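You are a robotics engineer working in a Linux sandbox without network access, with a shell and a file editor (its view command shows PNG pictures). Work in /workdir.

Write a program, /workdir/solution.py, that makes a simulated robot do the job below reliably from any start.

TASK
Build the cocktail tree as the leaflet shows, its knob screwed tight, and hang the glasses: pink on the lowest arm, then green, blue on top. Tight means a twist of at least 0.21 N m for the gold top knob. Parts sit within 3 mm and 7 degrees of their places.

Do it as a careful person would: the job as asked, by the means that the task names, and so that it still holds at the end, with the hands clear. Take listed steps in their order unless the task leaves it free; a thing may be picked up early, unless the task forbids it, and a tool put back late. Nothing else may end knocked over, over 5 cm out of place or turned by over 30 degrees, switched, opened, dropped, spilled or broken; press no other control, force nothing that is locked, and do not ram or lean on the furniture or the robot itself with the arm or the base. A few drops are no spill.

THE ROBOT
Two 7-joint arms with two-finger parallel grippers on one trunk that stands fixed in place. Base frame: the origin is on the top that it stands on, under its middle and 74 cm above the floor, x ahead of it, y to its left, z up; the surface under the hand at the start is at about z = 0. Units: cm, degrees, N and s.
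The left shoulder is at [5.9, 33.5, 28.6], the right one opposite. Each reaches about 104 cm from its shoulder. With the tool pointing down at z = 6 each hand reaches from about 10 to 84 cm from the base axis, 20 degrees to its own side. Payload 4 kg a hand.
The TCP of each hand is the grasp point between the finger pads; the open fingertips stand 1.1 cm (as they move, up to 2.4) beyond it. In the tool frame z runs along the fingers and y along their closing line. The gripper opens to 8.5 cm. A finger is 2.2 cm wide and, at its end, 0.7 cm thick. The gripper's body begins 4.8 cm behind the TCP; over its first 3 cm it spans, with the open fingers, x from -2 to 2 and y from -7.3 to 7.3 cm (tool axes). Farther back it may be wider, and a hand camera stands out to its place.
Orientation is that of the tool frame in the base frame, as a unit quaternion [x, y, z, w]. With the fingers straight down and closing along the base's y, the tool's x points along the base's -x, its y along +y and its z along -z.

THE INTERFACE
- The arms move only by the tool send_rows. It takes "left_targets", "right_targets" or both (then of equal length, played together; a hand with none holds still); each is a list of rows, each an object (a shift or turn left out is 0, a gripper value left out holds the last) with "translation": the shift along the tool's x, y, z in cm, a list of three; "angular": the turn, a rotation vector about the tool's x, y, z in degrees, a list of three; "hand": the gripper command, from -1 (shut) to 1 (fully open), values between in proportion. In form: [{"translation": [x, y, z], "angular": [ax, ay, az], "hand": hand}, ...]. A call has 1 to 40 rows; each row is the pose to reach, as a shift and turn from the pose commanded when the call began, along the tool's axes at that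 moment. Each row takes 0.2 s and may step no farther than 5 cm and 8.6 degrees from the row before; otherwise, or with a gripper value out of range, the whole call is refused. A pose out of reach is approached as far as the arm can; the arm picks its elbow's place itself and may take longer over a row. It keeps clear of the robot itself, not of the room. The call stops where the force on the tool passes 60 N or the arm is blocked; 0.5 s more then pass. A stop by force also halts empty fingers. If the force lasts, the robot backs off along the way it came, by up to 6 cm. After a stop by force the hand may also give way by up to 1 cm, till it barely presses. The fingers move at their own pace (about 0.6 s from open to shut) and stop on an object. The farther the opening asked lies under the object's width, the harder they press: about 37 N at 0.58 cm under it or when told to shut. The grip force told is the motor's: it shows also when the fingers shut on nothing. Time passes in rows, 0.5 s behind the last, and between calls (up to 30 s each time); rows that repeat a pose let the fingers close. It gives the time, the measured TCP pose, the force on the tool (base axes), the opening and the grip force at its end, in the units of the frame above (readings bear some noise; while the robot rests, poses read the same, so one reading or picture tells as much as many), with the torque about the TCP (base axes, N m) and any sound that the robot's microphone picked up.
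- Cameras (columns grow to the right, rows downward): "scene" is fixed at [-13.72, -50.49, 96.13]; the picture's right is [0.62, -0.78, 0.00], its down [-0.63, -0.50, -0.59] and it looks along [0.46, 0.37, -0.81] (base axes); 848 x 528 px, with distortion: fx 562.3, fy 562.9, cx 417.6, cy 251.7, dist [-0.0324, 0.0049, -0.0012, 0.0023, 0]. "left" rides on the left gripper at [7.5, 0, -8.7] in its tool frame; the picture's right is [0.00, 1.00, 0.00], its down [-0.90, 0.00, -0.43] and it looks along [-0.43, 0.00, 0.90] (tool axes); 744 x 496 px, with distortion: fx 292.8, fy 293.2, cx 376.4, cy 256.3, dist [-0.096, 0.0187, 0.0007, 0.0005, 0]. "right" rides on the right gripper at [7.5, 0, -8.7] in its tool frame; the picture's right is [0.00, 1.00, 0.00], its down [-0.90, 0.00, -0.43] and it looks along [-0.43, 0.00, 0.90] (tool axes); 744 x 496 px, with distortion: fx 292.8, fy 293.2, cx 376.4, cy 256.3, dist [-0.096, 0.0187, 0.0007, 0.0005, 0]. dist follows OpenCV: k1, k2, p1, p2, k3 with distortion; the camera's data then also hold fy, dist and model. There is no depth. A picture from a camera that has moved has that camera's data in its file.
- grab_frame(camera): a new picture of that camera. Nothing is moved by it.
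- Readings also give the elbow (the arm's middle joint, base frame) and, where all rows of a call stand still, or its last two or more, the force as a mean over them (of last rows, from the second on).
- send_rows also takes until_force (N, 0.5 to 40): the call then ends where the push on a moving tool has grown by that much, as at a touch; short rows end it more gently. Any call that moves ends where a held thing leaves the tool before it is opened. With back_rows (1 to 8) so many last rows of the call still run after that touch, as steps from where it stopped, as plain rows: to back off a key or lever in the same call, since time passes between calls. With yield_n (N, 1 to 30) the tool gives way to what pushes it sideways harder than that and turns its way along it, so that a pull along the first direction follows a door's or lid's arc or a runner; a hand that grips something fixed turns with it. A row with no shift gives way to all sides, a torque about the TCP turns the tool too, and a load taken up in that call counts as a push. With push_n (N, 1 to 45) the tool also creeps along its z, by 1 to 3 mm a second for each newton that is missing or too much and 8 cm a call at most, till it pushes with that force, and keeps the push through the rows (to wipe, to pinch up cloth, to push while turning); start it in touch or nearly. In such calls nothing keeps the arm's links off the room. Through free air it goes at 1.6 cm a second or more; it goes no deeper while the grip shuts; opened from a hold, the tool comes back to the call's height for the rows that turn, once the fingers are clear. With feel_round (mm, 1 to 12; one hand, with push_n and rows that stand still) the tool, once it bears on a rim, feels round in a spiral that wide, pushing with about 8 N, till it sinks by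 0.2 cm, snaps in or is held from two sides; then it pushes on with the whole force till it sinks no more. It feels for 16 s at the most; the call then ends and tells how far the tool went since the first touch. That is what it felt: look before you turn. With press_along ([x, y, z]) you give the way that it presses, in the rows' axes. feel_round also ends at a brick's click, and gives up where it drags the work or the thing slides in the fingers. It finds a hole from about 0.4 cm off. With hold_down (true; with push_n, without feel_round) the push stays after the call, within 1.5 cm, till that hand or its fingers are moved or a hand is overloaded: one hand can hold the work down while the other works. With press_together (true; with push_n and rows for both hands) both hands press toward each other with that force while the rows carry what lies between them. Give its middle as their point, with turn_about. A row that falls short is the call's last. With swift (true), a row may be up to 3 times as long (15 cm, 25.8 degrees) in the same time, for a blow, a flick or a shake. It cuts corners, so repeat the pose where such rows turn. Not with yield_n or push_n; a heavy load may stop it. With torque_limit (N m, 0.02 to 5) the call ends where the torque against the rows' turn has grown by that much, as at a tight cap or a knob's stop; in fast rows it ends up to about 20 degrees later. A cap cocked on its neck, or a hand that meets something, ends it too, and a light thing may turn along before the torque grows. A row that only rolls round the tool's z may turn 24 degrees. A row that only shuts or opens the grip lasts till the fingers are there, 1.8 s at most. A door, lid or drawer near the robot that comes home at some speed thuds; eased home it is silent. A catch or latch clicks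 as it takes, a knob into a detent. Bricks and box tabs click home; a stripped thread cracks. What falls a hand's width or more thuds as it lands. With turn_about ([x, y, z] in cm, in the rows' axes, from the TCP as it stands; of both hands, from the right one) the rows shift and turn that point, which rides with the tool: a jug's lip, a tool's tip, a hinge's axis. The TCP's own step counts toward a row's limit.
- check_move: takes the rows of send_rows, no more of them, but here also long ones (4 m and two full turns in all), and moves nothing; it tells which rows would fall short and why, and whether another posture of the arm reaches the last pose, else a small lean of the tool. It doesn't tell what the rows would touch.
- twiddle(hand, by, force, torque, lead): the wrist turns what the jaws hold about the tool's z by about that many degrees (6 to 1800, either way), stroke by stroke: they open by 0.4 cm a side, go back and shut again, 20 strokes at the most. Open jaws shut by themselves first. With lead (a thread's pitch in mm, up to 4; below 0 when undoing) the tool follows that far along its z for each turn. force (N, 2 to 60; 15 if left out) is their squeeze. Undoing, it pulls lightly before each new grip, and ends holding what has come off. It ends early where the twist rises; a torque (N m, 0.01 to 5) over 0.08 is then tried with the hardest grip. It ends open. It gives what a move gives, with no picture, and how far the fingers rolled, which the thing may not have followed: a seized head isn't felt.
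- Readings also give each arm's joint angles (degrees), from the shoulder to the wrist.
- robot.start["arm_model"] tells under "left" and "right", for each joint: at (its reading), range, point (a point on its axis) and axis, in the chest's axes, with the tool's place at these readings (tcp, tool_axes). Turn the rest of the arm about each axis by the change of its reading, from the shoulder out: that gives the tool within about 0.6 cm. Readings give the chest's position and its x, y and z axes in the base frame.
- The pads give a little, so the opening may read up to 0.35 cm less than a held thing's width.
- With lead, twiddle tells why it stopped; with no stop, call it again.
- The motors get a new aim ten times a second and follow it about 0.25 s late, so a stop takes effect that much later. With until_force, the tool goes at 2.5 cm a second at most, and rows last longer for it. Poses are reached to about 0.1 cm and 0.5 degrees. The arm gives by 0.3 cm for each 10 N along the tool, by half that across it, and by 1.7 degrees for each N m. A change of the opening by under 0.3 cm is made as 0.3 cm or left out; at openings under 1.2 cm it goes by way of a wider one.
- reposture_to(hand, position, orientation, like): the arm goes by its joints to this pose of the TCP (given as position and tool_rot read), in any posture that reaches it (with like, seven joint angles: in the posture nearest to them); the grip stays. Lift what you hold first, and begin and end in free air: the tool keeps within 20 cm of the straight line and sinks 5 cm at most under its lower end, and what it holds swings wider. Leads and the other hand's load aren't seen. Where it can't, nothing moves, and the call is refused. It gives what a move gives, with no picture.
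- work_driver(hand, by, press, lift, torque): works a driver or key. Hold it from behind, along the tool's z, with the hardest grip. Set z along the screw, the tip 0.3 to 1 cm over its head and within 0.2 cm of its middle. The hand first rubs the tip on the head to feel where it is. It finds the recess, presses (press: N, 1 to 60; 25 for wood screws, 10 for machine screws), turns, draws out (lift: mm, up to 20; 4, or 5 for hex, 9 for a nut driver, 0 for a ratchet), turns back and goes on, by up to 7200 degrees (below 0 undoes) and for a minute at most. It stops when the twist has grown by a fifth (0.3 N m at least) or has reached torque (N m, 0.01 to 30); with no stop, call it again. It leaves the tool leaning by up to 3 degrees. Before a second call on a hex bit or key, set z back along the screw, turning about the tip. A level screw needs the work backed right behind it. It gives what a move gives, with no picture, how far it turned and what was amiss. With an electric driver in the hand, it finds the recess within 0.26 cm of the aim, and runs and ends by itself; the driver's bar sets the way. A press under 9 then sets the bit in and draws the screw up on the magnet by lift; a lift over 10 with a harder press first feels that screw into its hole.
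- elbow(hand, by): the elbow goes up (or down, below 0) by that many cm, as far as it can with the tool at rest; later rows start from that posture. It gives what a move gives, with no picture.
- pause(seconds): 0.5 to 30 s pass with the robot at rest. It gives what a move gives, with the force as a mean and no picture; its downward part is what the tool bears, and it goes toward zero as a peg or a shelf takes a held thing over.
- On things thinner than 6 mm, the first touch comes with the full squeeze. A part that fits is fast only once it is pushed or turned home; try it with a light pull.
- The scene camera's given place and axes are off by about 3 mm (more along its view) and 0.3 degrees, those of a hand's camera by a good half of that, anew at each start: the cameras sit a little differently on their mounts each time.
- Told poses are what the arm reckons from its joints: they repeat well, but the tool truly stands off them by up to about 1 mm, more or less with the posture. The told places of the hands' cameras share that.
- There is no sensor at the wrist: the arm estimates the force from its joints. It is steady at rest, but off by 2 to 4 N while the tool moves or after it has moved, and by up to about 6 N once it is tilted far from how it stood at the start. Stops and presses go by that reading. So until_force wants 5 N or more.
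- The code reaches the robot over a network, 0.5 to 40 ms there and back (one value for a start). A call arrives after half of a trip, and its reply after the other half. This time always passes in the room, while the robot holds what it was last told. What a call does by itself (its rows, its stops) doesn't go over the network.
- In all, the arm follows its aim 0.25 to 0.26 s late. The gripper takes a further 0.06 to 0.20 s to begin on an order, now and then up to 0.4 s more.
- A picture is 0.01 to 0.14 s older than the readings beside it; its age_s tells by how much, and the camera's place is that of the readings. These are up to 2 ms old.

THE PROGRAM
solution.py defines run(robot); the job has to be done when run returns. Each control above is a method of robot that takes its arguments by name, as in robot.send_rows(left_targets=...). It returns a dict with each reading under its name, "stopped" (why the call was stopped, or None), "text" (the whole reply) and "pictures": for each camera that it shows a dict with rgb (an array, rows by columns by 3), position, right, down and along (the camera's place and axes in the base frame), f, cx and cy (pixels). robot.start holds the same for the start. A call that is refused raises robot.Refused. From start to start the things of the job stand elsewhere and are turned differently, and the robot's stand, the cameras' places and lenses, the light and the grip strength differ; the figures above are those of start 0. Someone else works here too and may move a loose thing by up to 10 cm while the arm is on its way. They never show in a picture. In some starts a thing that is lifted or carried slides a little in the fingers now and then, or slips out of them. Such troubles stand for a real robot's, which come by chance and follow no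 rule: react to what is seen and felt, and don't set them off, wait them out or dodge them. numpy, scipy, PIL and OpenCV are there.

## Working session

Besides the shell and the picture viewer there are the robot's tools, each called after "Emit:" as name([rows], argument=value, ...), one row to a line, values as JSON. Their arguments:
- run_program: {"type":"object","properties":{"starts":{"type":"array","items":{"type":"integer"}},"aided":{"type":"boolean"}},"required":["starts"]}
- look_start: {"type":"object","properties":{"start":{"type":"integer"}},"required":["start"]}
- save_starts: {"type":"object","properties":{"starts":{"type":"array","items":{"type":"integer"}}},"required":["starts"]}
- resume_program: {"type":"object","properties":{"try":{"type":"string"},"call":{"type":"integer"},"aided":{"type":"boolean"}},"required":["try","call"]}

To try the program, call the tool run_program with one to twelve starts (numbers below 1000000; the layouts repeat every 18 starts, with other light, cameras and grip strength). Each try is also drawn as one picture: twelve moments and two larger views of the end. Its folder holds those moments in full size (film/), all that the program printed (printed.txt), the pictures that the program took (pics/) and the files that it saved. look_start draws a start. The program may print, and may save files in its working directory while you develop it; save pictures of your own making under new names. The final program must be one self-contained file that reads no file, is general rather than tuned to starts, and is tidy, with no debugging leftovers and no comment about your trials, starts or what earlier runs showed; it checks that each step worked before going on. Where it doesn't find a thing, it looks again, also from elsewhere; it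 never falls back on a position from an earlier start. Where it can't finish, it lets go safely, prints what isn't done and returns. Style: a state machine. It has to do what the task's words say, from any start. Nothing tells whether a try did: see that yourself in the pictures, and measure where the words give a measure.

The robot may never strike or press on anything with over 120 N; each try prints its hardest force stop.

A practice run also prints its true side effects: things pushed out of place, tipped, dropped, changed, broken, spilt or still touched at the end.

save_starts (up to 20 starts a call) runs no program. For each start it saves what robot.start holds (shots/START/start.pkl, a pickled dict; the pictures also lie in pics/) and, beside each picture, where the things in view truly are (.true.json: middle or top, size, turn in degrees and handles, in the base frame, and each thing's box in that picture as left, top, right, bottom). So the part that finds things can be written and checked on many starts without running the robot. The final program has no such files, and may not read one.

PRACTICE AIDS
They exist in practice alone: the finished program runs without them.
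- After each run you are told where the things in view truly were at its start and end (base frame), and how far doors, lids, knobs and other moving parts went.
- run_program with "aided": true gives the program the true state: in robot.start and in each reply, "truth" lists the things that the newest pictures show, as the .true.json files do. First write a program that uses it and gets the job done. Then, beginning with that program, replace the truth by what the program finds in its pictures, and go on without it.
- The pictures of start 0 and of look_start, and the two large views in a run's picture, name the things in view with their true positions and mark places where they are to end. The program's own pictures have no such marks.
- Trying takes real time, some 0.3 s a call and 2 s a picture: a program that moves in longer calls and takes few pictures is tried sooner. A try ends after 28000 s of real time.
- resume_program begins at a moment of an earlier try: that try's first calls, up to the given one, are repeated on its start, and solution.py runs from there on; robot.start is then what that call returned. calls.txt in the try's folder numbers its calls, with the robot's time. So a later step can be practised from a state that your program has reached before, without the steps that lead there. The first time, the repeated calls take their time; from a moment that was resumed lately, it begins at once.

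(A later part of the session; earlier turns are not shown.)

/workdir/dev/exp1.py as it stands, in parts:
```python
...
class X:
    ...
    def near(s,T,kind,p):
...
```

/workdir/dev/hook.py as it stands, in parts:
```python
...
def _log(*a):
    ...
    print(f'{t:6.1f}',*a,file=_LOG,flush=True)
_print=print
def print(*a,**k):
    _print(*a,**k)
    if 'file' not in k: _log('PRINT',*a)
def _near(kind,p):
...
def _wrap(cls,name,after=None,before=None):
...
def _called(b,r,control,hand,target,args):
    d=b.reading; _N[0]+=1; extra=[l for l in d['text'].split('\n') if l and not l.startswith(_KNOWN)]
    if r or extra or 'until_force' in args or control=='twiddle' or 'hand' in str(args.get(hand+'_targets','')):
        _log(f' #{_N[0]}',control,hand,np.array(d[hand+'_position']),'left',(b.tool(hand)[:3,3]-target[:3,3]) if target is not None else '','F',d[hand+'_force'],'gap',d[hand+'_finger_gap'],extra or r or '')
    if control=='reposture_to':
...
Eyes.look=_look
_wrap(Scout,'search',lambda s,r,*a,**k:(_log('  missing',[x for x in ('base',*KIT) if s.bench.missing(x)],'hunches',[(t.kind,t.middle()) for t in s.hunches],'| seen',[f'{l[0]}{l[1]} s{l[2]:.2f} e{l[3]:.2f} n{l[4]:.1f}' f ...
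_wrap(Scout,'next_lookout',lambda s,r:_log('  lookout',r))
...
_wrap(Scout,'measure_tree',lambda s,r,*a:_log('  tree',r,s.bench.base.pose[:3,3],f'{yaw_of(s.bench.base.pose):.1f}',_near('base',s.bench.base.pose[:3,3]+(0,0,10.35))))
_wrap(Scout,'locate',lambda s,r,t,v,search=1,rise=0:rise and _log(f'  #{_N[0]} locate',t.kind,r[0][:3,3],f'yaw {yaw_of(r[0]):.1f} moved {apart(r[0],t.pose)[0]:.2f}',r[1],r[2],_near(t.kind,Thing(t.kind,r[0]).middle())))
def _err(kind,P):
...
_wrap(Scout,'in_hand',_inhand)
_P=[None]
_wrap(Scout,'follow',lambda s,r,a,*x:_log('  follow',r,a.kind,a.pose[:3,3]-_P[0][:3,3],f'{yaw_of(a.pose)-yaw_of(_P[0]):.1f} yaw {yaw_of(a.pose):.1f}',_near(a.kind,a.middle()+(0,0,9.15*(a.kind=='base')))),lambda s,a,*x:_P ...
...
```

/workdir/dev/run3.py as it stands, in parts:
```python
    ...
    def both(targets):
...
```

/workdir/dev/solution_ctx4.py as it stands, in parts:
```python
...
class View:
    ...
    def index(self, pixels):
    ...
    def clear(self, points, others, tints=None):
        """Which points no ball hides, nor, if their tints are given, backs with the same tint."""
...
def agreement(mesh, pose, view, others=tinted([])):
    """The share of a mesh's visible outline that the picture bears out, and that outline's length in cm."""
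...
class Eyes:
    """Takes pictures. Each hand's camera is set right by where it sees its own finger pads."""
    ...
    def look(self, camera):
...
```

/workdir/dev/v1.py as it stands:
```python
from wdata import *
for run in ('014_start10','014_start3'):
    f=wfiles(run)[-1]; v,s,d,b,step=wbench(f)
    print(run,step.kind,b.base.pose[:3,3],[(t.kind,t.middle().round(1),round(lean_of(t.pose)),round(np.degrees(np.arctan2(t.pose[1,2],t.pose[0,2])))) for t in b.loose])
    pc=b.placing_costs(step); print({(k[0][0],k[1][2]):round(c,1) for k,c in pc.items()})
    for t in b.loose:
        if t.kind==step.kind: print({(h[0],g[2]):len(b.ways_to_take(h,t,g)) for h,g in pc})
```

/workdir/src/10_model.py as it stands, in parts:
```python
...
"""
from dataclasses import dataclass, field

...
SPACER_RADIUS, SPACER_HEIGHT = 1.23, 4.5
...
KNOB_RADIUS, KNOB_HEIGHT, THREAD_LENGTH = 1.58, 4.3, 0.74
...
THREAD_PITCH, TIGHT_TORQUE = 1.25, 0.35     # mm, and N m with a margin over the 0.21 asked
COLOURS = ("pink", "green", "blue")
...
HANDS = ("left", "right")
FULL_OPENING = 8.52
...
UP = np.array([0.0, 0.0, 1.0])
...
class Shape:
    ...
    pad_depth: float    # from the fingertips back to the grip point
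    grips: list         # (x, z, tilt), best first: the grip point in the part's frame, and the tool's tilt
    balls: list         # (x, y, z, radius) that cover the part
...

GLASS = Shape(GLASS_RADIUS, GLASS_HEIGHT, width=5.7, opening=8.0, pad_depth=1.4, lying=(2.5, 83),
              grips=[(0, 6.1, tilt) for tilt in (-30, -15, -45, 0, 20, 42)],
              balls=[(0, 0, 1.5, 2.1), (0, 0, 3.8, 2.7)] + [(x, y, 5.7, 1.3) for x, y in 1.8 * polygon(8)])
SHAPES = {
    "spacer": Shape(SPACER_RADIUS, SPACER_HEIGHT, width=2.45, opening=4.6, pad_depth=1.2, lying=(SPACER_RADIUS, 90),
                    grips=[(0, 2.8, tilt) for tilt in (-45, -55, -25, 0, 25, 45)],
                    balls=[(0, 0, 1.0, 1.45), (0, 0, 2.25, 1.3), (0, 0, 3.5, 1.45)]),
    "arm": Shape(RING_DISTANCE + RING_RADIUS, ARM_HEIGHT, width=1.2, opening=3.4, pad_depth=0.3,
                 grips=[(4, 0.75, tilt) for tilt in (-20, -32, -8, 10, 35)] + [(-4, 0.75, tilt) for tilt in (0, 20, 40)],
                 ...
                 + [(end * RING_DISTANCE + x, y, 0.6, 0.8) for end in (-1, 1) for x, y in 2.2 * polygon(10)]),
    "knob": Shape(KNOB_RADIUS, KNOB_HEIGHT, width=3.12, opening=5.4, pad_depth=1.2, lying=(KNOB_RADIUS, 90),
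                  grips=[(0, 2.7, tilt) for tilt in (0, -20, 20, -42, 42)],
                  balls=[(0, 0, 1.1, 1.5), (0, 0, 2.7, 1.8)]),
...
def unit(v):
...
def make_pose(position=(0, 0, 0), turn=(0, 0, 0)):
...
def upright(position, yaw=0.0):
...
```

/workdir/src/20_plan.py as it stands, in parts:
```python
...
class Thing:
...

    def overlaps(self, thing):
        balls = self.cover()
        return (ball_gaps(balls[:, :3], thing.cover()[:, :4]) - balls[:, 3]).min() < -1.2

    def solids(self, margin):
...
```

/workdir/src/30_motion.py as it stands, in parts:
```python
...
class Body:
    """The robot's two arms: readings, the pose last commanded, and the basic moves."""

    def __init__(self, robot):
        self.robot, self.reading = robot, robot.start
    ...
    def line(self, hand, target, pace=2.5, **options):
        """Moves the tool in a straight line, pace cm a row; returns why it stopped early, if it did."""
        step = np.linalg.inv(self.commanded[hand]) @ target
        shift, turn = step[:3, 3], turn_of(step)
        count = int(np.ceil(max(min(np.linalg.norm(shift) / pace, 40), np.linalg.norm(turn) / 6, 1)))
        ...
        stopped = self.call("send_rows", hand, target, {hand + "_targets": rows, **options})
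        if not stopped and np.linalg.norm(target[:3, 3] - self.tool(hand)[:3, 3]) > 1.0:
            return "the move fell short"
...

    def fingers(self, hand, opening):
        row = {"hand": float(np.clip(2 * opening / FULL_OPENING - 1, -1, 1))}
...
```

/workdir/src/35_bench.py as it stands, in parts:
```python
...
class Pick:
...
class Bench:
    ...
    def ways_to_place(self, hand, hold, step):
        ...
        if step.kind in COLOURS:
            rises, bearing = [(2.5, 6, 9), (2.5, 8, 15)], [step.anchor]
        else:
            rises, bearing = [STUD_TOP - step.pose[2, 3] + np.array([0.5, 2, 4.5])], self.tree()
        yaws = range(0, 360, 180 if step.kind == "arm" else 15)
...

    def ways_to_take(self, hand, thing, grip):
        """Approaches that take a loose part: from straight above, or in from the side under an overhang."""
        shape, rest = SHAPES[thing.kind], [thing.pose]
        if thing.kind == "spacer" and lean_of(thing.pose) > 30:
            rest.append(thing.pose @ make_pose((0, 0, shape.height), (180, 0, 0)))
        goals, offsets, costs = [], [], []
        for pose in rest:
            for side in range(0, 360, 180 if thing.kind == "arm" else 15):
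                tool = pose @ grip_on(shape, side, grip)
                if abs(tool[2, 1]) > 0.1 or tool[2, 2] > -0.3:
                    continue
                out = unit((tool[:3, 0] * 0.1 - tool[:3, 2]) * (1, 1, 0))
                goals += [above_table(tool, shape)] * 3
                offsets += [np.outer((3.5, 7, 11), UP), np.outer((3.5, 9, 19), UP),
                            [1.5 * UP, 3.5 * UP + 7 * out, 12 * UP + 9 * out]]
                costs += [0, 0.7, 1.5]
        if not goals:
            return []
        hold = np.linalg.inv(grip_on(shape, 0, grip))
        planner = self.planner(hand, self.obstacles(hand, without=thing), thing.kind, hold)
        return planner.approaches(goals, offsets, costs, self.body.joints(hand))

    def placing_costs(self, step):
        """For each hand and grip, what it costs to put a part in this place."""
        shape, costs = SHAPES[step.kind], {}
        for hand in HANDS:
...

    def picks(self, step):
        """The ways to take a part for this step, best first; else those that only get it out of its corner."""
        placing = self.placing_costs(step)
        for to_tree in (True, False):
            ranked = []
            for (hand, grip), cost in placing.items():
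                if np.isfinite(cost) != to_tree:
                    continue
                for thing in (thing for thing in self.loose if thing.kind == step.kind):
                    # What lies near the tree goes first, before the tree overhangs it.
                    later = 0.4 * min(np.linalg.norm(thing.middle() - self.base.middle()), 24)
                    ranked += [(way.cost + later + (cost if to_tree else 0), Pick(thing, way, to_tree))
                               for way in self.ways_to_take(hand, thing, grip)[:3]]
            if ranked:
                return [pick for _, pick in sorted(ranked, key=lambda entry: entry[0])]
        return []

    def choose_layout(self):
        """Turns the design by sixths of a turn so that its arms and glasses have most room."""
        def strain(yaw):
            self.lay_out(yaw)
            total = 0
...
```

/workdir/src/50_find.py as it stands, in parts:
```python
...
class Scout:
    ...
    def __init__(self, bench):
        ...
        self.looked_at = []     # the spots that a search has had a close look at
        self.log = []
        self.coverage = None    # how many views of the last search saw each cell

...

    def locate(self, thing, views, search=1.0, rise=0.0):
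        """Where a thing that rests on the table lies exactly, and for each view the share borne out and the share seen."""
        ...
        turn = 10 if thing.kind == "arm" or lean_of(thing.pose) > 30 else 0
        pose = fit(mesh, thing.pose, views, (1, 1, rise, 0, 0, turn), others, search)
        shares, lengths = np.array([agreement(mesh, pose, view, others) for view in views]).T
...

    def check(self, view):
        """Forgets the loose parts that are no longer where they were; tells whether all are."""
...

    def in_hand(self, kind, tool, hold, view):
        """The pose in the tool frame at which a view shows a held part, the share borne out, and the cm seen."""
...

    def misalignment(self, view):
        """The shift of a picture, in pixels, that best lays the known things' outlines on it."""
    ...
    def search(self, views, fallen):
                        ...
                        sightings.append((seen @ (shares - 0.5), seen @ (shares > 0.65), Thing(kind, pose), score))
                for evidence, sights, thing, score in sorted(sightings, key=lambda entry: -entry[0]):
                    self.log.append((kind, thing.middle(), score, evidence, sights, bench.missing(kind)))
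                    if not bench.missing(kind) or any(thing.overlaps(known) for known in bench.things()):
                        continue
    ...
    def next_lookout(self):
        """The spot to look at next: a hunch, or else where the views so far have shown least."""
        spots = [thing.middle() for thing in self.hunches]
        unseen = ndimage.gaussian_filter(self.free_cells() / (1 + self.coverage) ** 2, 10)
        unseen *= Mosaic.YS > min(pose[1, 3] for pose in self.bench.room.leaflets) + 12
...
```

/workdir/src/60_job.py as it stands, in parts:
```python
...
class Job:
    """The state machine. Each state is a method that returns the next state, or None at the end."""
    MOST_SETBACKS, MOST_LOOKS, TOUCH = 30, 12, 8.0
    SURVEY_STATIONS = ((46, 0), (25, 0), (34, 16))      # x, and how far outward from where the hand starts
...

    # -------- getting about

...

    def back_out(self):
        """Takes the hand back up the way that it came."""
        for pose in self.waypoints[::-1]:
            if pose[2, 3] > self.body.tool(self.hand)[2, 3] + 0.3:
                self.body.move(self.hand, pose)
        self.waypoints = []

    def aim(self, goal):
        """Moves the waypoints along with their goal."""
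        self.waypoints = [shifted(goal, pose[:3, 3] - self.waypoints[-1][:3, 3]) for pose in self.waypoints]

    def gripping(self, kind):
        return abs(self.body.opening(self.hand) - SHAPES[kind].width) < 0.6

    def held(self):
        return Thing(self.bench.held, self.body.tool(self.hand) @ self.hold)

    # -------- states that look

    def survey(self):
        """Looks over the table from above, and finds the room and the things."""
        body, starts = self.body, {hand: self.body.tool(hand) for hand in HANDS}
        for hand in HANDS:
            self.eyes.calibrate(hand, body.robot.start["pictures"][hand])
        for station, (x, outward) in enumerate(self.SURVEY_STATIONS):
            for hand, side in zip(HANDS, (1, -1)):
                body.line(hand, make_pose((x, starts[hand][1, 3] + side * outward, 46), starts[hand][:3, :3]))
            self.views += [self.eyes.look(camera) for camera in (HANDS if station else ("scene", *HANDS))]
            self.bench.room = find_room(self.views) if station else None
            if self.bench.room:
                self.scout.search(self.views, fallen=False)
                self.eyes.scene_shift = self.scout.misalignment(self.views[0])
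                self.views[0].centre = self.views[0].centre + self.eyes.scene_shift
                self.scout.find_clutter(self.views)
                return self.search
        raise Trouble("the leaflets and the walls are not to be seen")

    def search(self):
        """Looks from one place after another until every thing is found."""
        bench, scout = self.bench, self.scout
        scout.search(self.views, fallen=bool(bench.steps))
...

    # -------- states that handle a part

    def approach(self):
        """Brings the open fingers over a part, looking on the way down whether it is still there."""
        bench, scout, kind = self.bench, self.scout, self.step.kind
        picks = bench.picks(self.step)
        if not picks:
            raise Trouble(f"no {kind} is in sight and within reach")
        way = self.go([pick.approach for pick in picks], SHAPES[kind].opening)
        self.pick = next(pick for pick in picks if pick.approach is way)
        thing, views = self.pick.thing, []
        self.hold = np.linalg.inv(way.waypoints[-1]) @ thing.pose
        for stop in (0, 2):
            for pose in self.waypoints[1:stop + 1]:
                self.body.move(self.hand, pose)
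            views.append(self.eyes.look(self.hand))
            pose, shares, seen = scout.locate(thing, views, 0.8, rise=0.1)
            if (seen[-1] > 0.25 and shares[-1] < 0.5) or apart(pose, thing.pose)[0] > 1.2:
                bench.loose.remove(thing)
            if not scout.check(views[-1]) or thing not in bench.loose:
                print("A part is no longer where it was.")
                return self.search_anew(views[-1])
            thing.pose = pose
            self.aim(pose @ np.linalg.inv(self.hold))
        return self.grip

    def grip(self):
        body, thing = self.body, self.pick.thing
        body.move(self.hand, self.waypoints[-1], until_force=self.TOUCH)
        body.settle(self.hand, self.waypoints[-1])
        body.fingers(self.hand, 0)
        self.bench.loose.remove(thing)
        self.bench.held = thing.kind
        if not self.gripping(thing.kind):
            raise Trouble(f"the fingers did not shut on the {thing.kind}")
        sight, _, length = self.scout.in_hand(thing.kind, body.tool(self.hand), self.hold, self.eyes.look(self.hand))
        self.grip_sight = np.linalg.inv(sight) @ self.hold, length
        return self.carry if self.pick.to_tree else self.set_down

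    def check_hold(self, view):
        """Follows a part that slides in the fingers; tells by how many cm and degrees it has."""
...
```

```bash
cd /workdir && cp -r src dev/src_ctx4 && python3 - <<'EOF'
import re
def sub(path, old, new):
    s=open(path).read(); assert s.count(old)==1,(path,old,s.count(old)); open(path,'w').write(s.replace(old,new))
m='src/10_model.py'
sub(m,'from dataclasses import dataclass, field','from contextlib import suppress\nfrom dataclasses import dataclass, field')
sub(m,"    grips: list ","    play: float         # how far over its seat it may be let go\n    grips: list ")
sub(m,"pad_depth=1.4, lying","pad_depth=1.4, play=1.3, lying")
sub(m,"(-30, -15, -45, 0, 20, 42)]","(-30, -15, -45, 0, 20, 42, 65)]")
sub(m,"opening=4.6, pad_depth=1.2, lying=(SPACER_RADIUS, 90),\n                    grips=[(0, 2.8, tilt) for tilt in (-45, -55, -25, 0, 25, 45)],",
      "opening=4.6, pad_depth=1.2, play=1.3,\n                    grips=[(0, 2.8, tilt) for tilt in (-45, -55, -25, 0, 25, 45, 65)], lying=(SPACER_RADIUS, 90),")
sub(m,"opening=3.4, pad_depth=0.3,","opening=3.4, pad_depth=0.3, play=0.4,")
sub(m,"opening=5.4, pad_depth=1.2, lying=(KNOB_RADIUS, 90),\n                  grips=[(0, 2.7, tilt) for tilt in (0, -20, 20, -42, 42)],",
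      "opening=5.4, pad_depth=1.2, play=2.0,\n                  grips=[(0, 2.7, tilt) for tilt in (0, -20, 20, -42, 42, 65)], lying=(KNOB_RADIUS, 90),")

p='src/20_plan.py'
sub(p,'''    def overlaps(self, thing):
        balls = self.cover()
        return (ball_gaps(balls[:, :3], thing.cover()[:, :4]) - balls[:, 3]).min() < -1.2
''','''    def gap(self, thing):
        """Roughly the free distance to another thing; well below 0 if both claim the same place."""
        balls = self.cover()
        return (ball_gaps(balls[:, :3], thing.cover()[:, :4]) - balls[:, 3]).min()
''')
sub('src/50_find.py',"any(thing.overlaps(known) for known","any(thing.gap(known) < -1.2 for known")

b='src/30_motion.py'
sub(b,'''the basic moves."""
''','''the basic moves."""
    TOUCH = 8.0     # N
''')
sub(b,'''        step = np.linalg.inv(self.commanded[hand]) @ target
        shift, turn''','''        start = self.commanded[hand]
        step = np.linalg.inv(start) @ target
        shift, turn''')
sub(b,'''        if not stopped and np.linalg.norm(target[:3, 3] - self.tool(hand)[:3, 3]) > 1.0:''','''        if stopped and "on the row's line" in stopped:
            way = unit(target[:3, 3] - start[:3, 3])
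            self.commanded[hand] = shifted(start, way * (way @ (self.tool(hand)[:3, 3] - start[:3, 3])))
        if not stopped and np.linalg.norm(target[:3, 3] - self.tool(hand)[:3, 3]) > 1.0:''')
sub(b,'''    def fingers(self''','''    def slide(self, hand, height):
        """Goes up or down to a height as far as a light force takes it, giving way sideways; tells where it got."""
        x, y, z = self.commanded[hand][:3, 3]
        for _ in range(12):
            before = z
            target = make_pose((x, y, np.clip(height, z - 4.2, z + 4.2)), self.commanded[hand][:3, :3])
            self.line(hand, target, pace=0.3, until_force=self.TOUCH)
            x, y, z = self.tool(hand)[:3, 3]
            if min(abs(height - z), abs(before - z)) < 0.2:
                break
        return z

    def feel(self, hand):
        """Presses down lightly and feels round for a hole."""
        down = -UP @ self.commanded[hand][:3, :3]
        self.call("send_rows", hand, None, {hand + "_targets": [{}] * 2, "push_n": self.TOUCH, "feel_round": 9,
                                            "press_along": down.tolist()})

    def fingers(self''')

c='src/35_bench.py'
sub(c,"[(2.5, 6, 9), (2.5, 8, 15)], [step.anchor]","[(4, 6, 9), (4, 8, 15)], [step.anchor]")
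sub(c,"np.array([0.5, 2, 4.5])","np.array([1.2, 2.5, 4.5])")
s=open(c).read()
i,j=s.index("    def ways_to_take"),s.index("    def placing_costs")
s=s[:i]+'''    def ways_to_take(self, hand, thing, grip):
        """Approaches that take a loose part: from straight above, or in from the side under an overhang."""
        shape, rest = SHAPES[thing.kind], [thing.pose]
        if thing.kind == "spacer" and lean_of(thing.pose) > 30:
            rest.append(thing.pose @ make_pose((0, 0, shape.height), (180, 0, 0)))
        away = unit((thing.middle() - self.base.middle()) * (1, 1, 0))
        goals, offsets, costs = [], [], []
        for pose in rest:
            for side in range(0, 360, 180 if thing.kind == "arm" else 15):
                tool = pose @ grip_on(shape, side, grip)
                if abs(tool[2, 1]) > 0.1 or tool[2, 2] > -0.3:
                    continue
                back = unit((tool[:3, 0] * 0.1 - tool[:3, 2]) * (1, 1, 0))
                goals += [above_table(tool, shape)] * 4
                offsets += [np.outer((3.5, 7, 11), UP), np.outer((3.5, 9, 19), UP),
                            [1.5 * UP, 3.5 * UP + 7 * back, 12 * UP + 9 * back],
                            [2.5 * UP, 6.5 * UP + away, 12 * UP + 11 * away]]
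                costs += [0, 0.7, 1.5, 2.5]
        if not goals:
            return []
        touching = [near for near in self.loose + [self.base] if near.gap(thing) < 1]
        planner = self.planner(hand, self.obstacles(hand, thing, touching), thing.kind, np.linalg.inv(grip_on(shape, 0, grip)))
        return planner.approaches(goals, offsets, costs, self.body.joints(hand))

'''+s[j:]
i,j=s.index("    def picks"),s.index("    def choose_layout")
s=s[:i]+'''    def picks(self, step):
        """The ways to take a part for this step, best first; else those that move it, or what hems it in, elsewhere."""
        placing = self.placing_costs(step)
        wanted = [thing for thing in self.loose if thing.kind == step.kind]
        around = [thing for thing in self.loose if any(thing.gap(part) < 9 for part in wanted)]
        for things, to_tree in ((wanted, True), (wanted, False), (around, False)):
            ranked = []
            for thing in things:
                # What lies near the tree goes first, before the tree overhangs it.
                later = 0.4 * min(np.linalg.norm(thing.middle() - self.base.middle()), 24)
                later = later if thing in wanted else min(thing.gap(part) for part in wanted)
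                for hand in HANDS:
                    for rank, grip in enumerate(SHAPES[thing.kind].grips):
                        cost = later + (placing[hand, grip] if to_tree else 0.5 * rank)
                        ways = self.ways_to_take(hand, thing, grip) if np.isfinite(cost) else []
                        ranked += [(cost + way.cost, Pick(thing, way, to_tree)) for way in ways[:3]]
            if ranked:
                return [pick for _, pick in sorted(ranked, key=lambda entry: entry[0])]
        return []

'''+s[j:]
open(c,'w').write(s)

f='src/50_find.py'
sub(f,"search=1.0, rise=0.0):","search=1.0):")
sub(f,"(1, 1, rise, 0, 0, turn)","(1, 1, 0, 0, 0, turn)")
sub(f,'''    def check(self, view):''','''    def relocate(self, thing, views, leeway):
        """Sets a loose part's pose by close views; forgets it if the last one does not show it within the leeway."""
        pose, shares, seen = self.locate(thing, views, 0.8)
        if (seen[-1] > 0.25 and shares[-1] < 0.5) or apart(pose, thing.pose)[0] > leeway:
            self.bench.loose.remove(thing)
        thing.pose = pose
        return thing in self.bench.loose

    def check(self, view):''')
s=open(f).read()
i,j=s.index("    def in_hand"),s.index("    def misalignment")
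s=s[:i]+'''    def held_arm(self, tool, hold, view):
        """The pose in the tool frame at which a view shows a held tree arm; None if it does not show it near hold."""
        mesh, others = MESHES["arm"], self.cover()
        pose = fit(mesh, tool @ hold, [view], (0.8, 0.06, 0.8, 1, 10, 1), others, 1.0, tool[:3, :3])
        share, length = agreement(mesh, pose, view, others)
        if length < 10:
            return hold
        return np.linalg.inv(tool) @ pose if share > 0.5 else None

'''+s[j:]
open(f,'w').write(s)

J='src/60_job.py'
s=open(J).read()
i,j=s.index("    MOST_SETBACKS"),s.index("    # -------- getting about")
s=s[:i]+'''    PATIENCE, SETBACK_COST = 160, 8     # in states without progress
    MOST_LOOKS = 12
    SURVEY_STATIONS = ((46, 0), (25, 0), (34, 16))      # x, and how far outward from where the hand starts

    def __init__(self, robot):
        self.body = Body(robot)
        self.eyes, self.bench = Eyes(self.body), Bench(self.body)
        self.scout = Scout(self.bench)
        self.random = np.random.default_rng(0)
        self.hand = HANDS[0]    # the hand at work
        self.waypoints = []     # its tool poses from free air down to the work
        self.step = None        # the place on the tree that is being filled
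        self.pick = None
        self.hold = None        # the held part's pose in the tool frame
        self.views = []         # pictures taken since anything last moved
        self.looks = self.rolled = 0
        self.measured = self.tight = False

    def run(self):
        state, most_fitted, spent = self.survey, 0, 0
        while state:
            try:
                state = state()
            except Trouble as trouble:
                print(f"Setback: {trouble}.")
                state = self.recover if self.bench.room else self.give_up
                spent += self.SETBACK_COST
            spent += 1
            if len(self.bench.fitted) > most_fitted:
                most_fitted, spent = len(self.bench.fitted), 0
            if state and spent > self.PATIENCE:
                state = self.give_up

'''+s[j:]
i,j=s.index("    def back_out"),s.index("    # -------- states that look")
s=s[:i]+'''    def back_out(self):
        """Takes the hand, turned as it is, back up the way that it came."""
        if self.waypoints:
            start = self.body.commanded[self.hand]
            path = np.array([pose[:3, 3] for pose in self.waypoints[::-1]])
            here = [*(np.interp(start[2, 3], path[:, 2], path[:, k]) for k in (0, 1)), start[2, 3]]
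            for point in path[path[:, 2] > start[2, 3] + 0.3]:
                self.body.move(self.hand, shifted(start, point - here))
            self.waypoints = []

    def aim(self, goal):
        """Moves the waypoints along with their goal."""
        self.waypoints = [shifted(goal, pose[:3, 3] - self.waypoints[-1][:3, 3]) for pose in self.waypoints]

    # -------- holding a part

    def gripping(self):
        return abs(self.body.opening(self.hand) - SHAPES[self.bench.held].width) < 0.6

    def check_grip(self):
        if not self.gripping():
            raise Trouble(f"the {self.bench.held} is not between the fingers")

    def check_hold(self, view):
        """Follows a tree arm that shifts in the fingers; tells by how many cm and degrees it has.

        A round part hangs plumb from the grip: it can only slide down, which is felt when it is lowered.
        """
        self.check_grip()
        if self.bench.held != "arm":
            return 0, 0
        before, seen = self.hold, self.scout.held_arm(self.body.tool(self.hand), self.hold, view)
        if seen is None:
            raise Trouble("the arm does not sit in the fingers as it should")
        self.hold = seen
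        return apart(before, seen)

    def held(self):
        return Thing(self.bench.held, self.body.tool(self.hand) @ self.hold)

    def let_go(self):
        self.body.fingers(self.hand, SHAPES[self.bench.held].opening)
        self.bench.held = None

    def put_down(self):
        """Stands the held part on a free spot of the table."""
        bench, body = self.bench, self.body
        self.back_out()
        self.go(bench.ways_to_set_down(self.hand, bench.held, self.hold))
        body.move(self.hand, self.waypoints[2])
        body.slide(self.hand, self.waypoints[-1][2, 3] - 0.1)
        self.check_grip()
        thing = self.held()
        self.let_go()
        bench.loose.append(Thing(thing.kind, upright((*thing.pose[:2, 3], 0), yaw_of(thing.pose))))
        self.back_out()

'''+s[j:]
i=s.index("    # -------- states that handle a part")
s=s[:i]+'''    # -------- states that handle a part

    def approach(self):
        """Brings the open fingers over a part, looking on the way down whether it is still there."""
        picks = self.bench.picks(self.step)
        if not picks:
            raise Trouble(f"no {self.step.kind} is in sight and within reach")
        picks = [pick for pick in picks if pick.thing.kind == picks[0].thing.kind]
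        way = self.go([pick.approach for pick in picks], SHAPES[picks[0].thing.kind].opening)
        self.pick = next(pick for pick in picks if pick.approach is way)
        thing, views = self.pick.thing, []
        self.hold = np.linalg.inv(way.waypoints[-1]) @ thing.pose
        for stop in (0, 2):
            for pose in self.waypoints[1:stop + 1]:
                self.body.move(self.hand, pose)
            views.append(self.eyes.look(self.hand))
            if not (self.scout.relocate(thing, views, 1.2) and self.scout.check(views[-1])):
                print("A part is no longer where it was.")
                return self.search_anew(views[-1])
            self.aim(thing.pose @ np.linalg.inv(self.hold))
        return self.grip

    def grip(self):
        bench, body, thing = self.bench, self.body, self.pick.thing
        body.move(self.hand, self.waypoints[-1], until_force=body.TOUCH)
        body.settle(self.hand, self.waypoints[-1])
        view = self.eyes.look(self.hand)
        if not self.scout.relocate(thing, [view], 0.6):
            print(f"The {thing.kind} is no longer under the hand.")
            return self.search_anew(view)
        body.fingers(self.hand, 0)
        bench.loose.remove(thing)
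        bench.held = thing.kind
        self.check_grip()
        return self.carry if self.pick.to_tree else self.set_down

    def carry(self):
        self.back_out()
        self.check_grip()
        ways = self.bench.ways_to_place(self.hand, self.hold, self.step)
        if not ways:
            return self.set_down
        self.go(ways)
        return self.align

    def align(self):
        """Brings the part to just over the post or the ring, by what the camera shows of both."""
        body, step = self.body, self.step
        spin = np.linalg.inv(step.pose) @ self.waypoints[-1] @ self.hold
        for stop in (0, 2):
            if stop:
                body.move(self.hand, self.waypoints[stop])
            view = self.eyes.look(self.hand)
            shift, turn = self.check_hold(view)
            if not self.scout.follow(step.anchor, view, self.held()):
                raise Trouble("the tree is not where it was")
            if shift > 1.5 or turn > 10:
                return self.carry
            self.aim(step.pose @ spin @ np.linalg.inv(self.hold))
        body.settle(self.hand, self.waypoints[2])
        return self.insert

    def insert(self):
        """Lowers the part to its seat; where it bears on a rim, it feels round for the way in."""
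        body, hand, kind = self.body, self.hand, self.step.kind
        hover, seat = body.commanded[hand], self.waypoints[-1][2, 3]
        highest = seat + SHAPES[kind].play
        if kind == "knob":
            # Until it is turned it enters by a few mm only, so the stud's top is felt first, beside the bore.
            body.move(hand, hover @ make_pose((0, 0.8, 0)))
            highest = min(highest, body.slide(hand, seat) - 0.25)
            body.move(hand, hover)
        for attempt in range(3):
            if attempt:
                body.feel(hand)
            height = body.slide(hand, seat - 0.1)
            self.check_grip()
            if height < highest:
                return self.release
        if body.slide(hand, hover[2, 3]) < hover[2, 3] - 0.6:
            print(f"The {kind} sticks fast.")
            return self.release
        raise Trouble(f"the {kind} does not go down to its seat")

    def release(self):
        bench, step = self.bench, self.step
        self.let_go()
        bench.fitted.append(step)
        self.back_out()
        if step.kind != "knob" and self.scout.in_place(step, [self.eyes.look(self.hand)]) is False:
            bench.fitted.remove(step)
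            raise Trouble(f"the {step.kind} does not sit in its place")
        return self.choose

    def screw(self):
        """Turns the knob, which stands on the stud, until it has run down the thread and is tight."""
        bench, body, shape = self.bench, self.body, SHAPES["knob"]
        knob = next(part for part in bench.fitted if part.kind == "knob")
        hold = np.linalg.inv(grip_on(shape, 0, shape.grips[0]))
        ways = [way for hand in HANDS for way in bench.ways_to_place(hand, hold, knob)]
        self.go(sorted(ways, key=lambda way: way.cost), shape.opening)
        full_roll = 3600 * THREAD_LENGTH / THREAD_PITCH
        goal = shifted(self.waypoints[-1], UP * THREAD_LENGTH * max(1 - self.rolled / full_roll, 0))
        body.move(self.hand, goal, until_force=body.TOUCH)
        body.settle(self.hand, goal)
        resisted_before = False
        for _ in range(8):
            rolled, resisted = body.twiddle(self.hand, 900)
            if body.opening(self.hand) < shape.width - 1:
                bench.fitted.remove(knob)
                self.rolled = 0
                raise Trouble("the knob is not on the stud")
            self.rolled += rolled
            if resisted and self.rolled < 0.6 * full_roll:
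                print("The knob binds early; it is turned back a little.")
                self.rolled -= body.twiddle(self.hand, -min(max(self.rolled, 6), 240))[0]
            elif resisted and resisted_before and rolled < 60:
                self.tight = True
                return self.choose
            resisted_before = resisted
        raise Trouble("the knob does not come tight")

    def set_down(self):
        """Puts the held part down, to take it anew or to have it out of the way."""
        self.put_down()
        return self.choose if self.measured else self.search_anew(self.eyes.look(self.hand))

    # -------- states that end the job, or mend it

    def recover(self):
        """Gets the hand back into free air, and then finds out how things stand."""
        self.measured = False
        if self.bench.held and not self.gripping():
            self.scout.last_held = self.held().middle()
            self.let_go()
        try:
            self.back_out()
        finally:
            self.waypoints = []
        return self.set_down if self.bench.held else self.search_anew(self.eyes.look(self.hand))

    def inspect(self):
        """A last look at the whole tree; what is not in its place is done again."""
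        bench = self.bench
        self.go(bench.ways_to_look(bench.base.pose[:3, 3] + 14 * UP, 34, (0, -20, 20), (1,)), FULL_OPENING)
        view = self.eyes.look(self.hand)
        amiss = [part for part in bench.fitted if part.kind in COLOURS and self.scout.in_place(part, [view]) is False]
        if amiss:
            bench.fitted = [part for part in bench.fitted if part not in amiss]
            raise Trouble(f"a {amiss[0].kind} glass does not hang in its ring")
        for hand in HANDS:
            self.park(hand)
        print("The tree is built, its knob is tight and the glasses hang.")

    def give_up(self):
        """Puts down what is held, takes the hands clear and tells what is left to do."""
        bench = self.bench
        with suppress(Trouble):
            if bench.held:
                self.put_down()
        with suppress(Trouble):
            if bench.held:
                self.body.slide(self.hand, self.body.tool(self.hand)[2, 3] - self.held().pose[2, 3])
                self.let_go()
                self.body.move(self.hand, shifted(self.body.commanded[self.hand], 10 * UP))
            self.back_out()
        for hand in HANDS if bench.room else ():
            with suppress(Trouble):
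                self.park(hand)
        left = [f"fit a {step.kind}" for step in bench.steps if step not in bench.fitted] if bench.steps else ["build the tree"]
        print("Not done:", ", ".join(left + ["tighten the knob"] * (not self.tight)) or "the last check")


def run(robot):
    Job(robot).run()
'''
open(J,'w').write(s)
sub(f,"        self.log = []\n","        self.last_held = None   # where a part was when it left the fingers\n")
sub(f,"                    self.log.append((kind, thing.middle(), score, evidence, sights, bench.missing(kind)))\n","")
sub(f,"for evidence, sights, thing, score in sorted","for evidence, sights, thing, score in sorted")
sub(f,'''        """The spot to look at next: a hunch, or else where the views so far have shown least."""
        spots = [thing.middle() for thing in self.hunches]
''','''        """The spot to look at next: a hunch, where a part fell, or else where the views so far have shown least."""
        spots = [thing.middle() for thing in self.hunches]
        if self.last_held is not None:
            spots.append(np.array([*self.last_held[:2], 2]))
''')
h='dev/hook.py'
s=open(h).read()
s=s.replace(''',\'| seen\',[f\'{l[0]}{l[1]} s{l[2]:.2f} e{l[3]:.2f} n{l[4]:.1f}\' for l in s.log if l[5] and l[3]>0] if len(s.log)<16 else \'\'),s.log.clear()))''',''',\'loose\',[(t.kind,t.middle().round(1),round(lean_of(t.pose))) for t in s.bench.loose if lean_of(t.pose)>5])))''')
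i,j=s.index("_wrap(Scout,'locate'"),s.index("_P=[None]")
s=s[:i]+'''_L=[None]
_wrap(Scout,'locate',lambda s,r,*a:_L.__setitem__(0,r))
_Q=[None]
_wrap(Scout,'relocate',lambda s,r,t,v,lee:_log(f'  #{_N[0]} relocate',r,t.kind,t.pose[:3,3],f'moved {apart(_Q[0],t.pose)[0]:.2f}',_L[0][1],_L[0][2],_near(t.kind,t.middle())),lambda s,t,*a:_Q.__setitem__(0,t.pose))
_wrap(Scout,'held_arm',lambda s,r,tool,hold,v:_log(f'  #{_N[0]} held_arm',*((r[:3,3]-hold[:3,3],turn_of(r@np.linalg.inv(hold)),_near('arm',Thing('arm',tool@r).middle())) if r is not None else (None,))))
'''+s[j:]
s=s.replace("    _print(*a,**k)\n","    if 'file' in k: return _print(*a,**k)\n    _SEEN.append(a[0][:40])\n    if _SEEN.count(a[0][:40])<3: _print(*[x[:110] if isinstance(x,str) else x for x in a])\n").replace("_print=print\n","_print=print; _SEEN=[]\n")
s=s.replace("or 'until_force' in args or","or 'until_force' in args or 'push_n' in args or")
s=s.replace("extra or r or '')","[e.replace('the force on the tool changed by as much as was asked','TOUCH').split('; the commanded')[0] for e in extra] or r or '')")
open(h,'w').write(s)
EOF
dev/build.sh dev/hook.py; cd dev; python3 v1.py
```

```text
1917 solution.py
014_start10 blue [ 17.52 -16.55   0.  ] [('blue', array([ 36. , -10.6,   2.5]), 83, 130)]
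{('l', -30): np.float64(2.4), ('l', -15): np.float64(3.2), ('l', -45): np.float64(3.3), ('l', 0): np.float64(4.2), ('l', 20): np.float64(3.5), ('l', 42): np.float64(4.1), ('l', 65): np.float64(5.4), ('r', -30): np.float64(1.9), ('r', -15): np.float64(2.5), ('r', -45): np.float64(3.1), ('r', 0): np.float64(4.1), ('r', 20): np.float64(4.3), ('r', 42): np.float64(5.1), ('r', 65): np.float64(5.7)}
{('l', -30): 0, ('l', -15): 0, ('l', -45): 0, ('l', 0): 0, ('l', 20): 0, ('l', 42): 0, ('l', 65): 0, ('r', -30): 0, ('r', -15): 0, ('r', -45): 0, ('r', 0): 0, ('r', 20): 0, ('r', 42): 0, ('r', 65): 0}
014_start3 knob [24.7  -7.88  0.  ] [('pink', array([ 39. , -21.6,   3.3]), 0, 0), ('pink', array([ 52.1, -20.4,   3.3]), 0, 0), ('green', array([ 33.4, -45.3,   3.3]), 0, 0), ('green', array([ 10.7, -43.1,   3.3]), 0, 0), ('blue', array([ 27.5, -22.8,   3.3]), 0, 0), ('blue', array([ 29.3, -35.1,   3.3]), 0, 0), ('knob', array([ 34.4, -35.2,   2.2]), 0, 0)]
{('l', 0): np.float64(2.2), ('l', -20): np.float64(2.8), ('l', 20): np.float64(3.4), ('l', -42): np.float64(4.1), ('l', 42): np.float64(4.7), ('l', 65): np.float64(5.5), ('r', 0): np.float64(1.8), ('r', -20): np.float64(2.6), ('r', 20): np.float64(3.2), ('r', -42): np.float64(3.8), ('r', 42): np.float64(4.6), ('r', 65): np.float64(5.4)}
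{('l', 0): 0, ('l', -20): 0, ('l', 20): 0, ('l', -42): 0, ('l', 42): 0, ('l', 65): 0, ('r', 0): 40, ('r', -20): 40, ('r', 20): 40, ('r', -42): 40, ('r', 42): 31, ('r', 65): 0}
```

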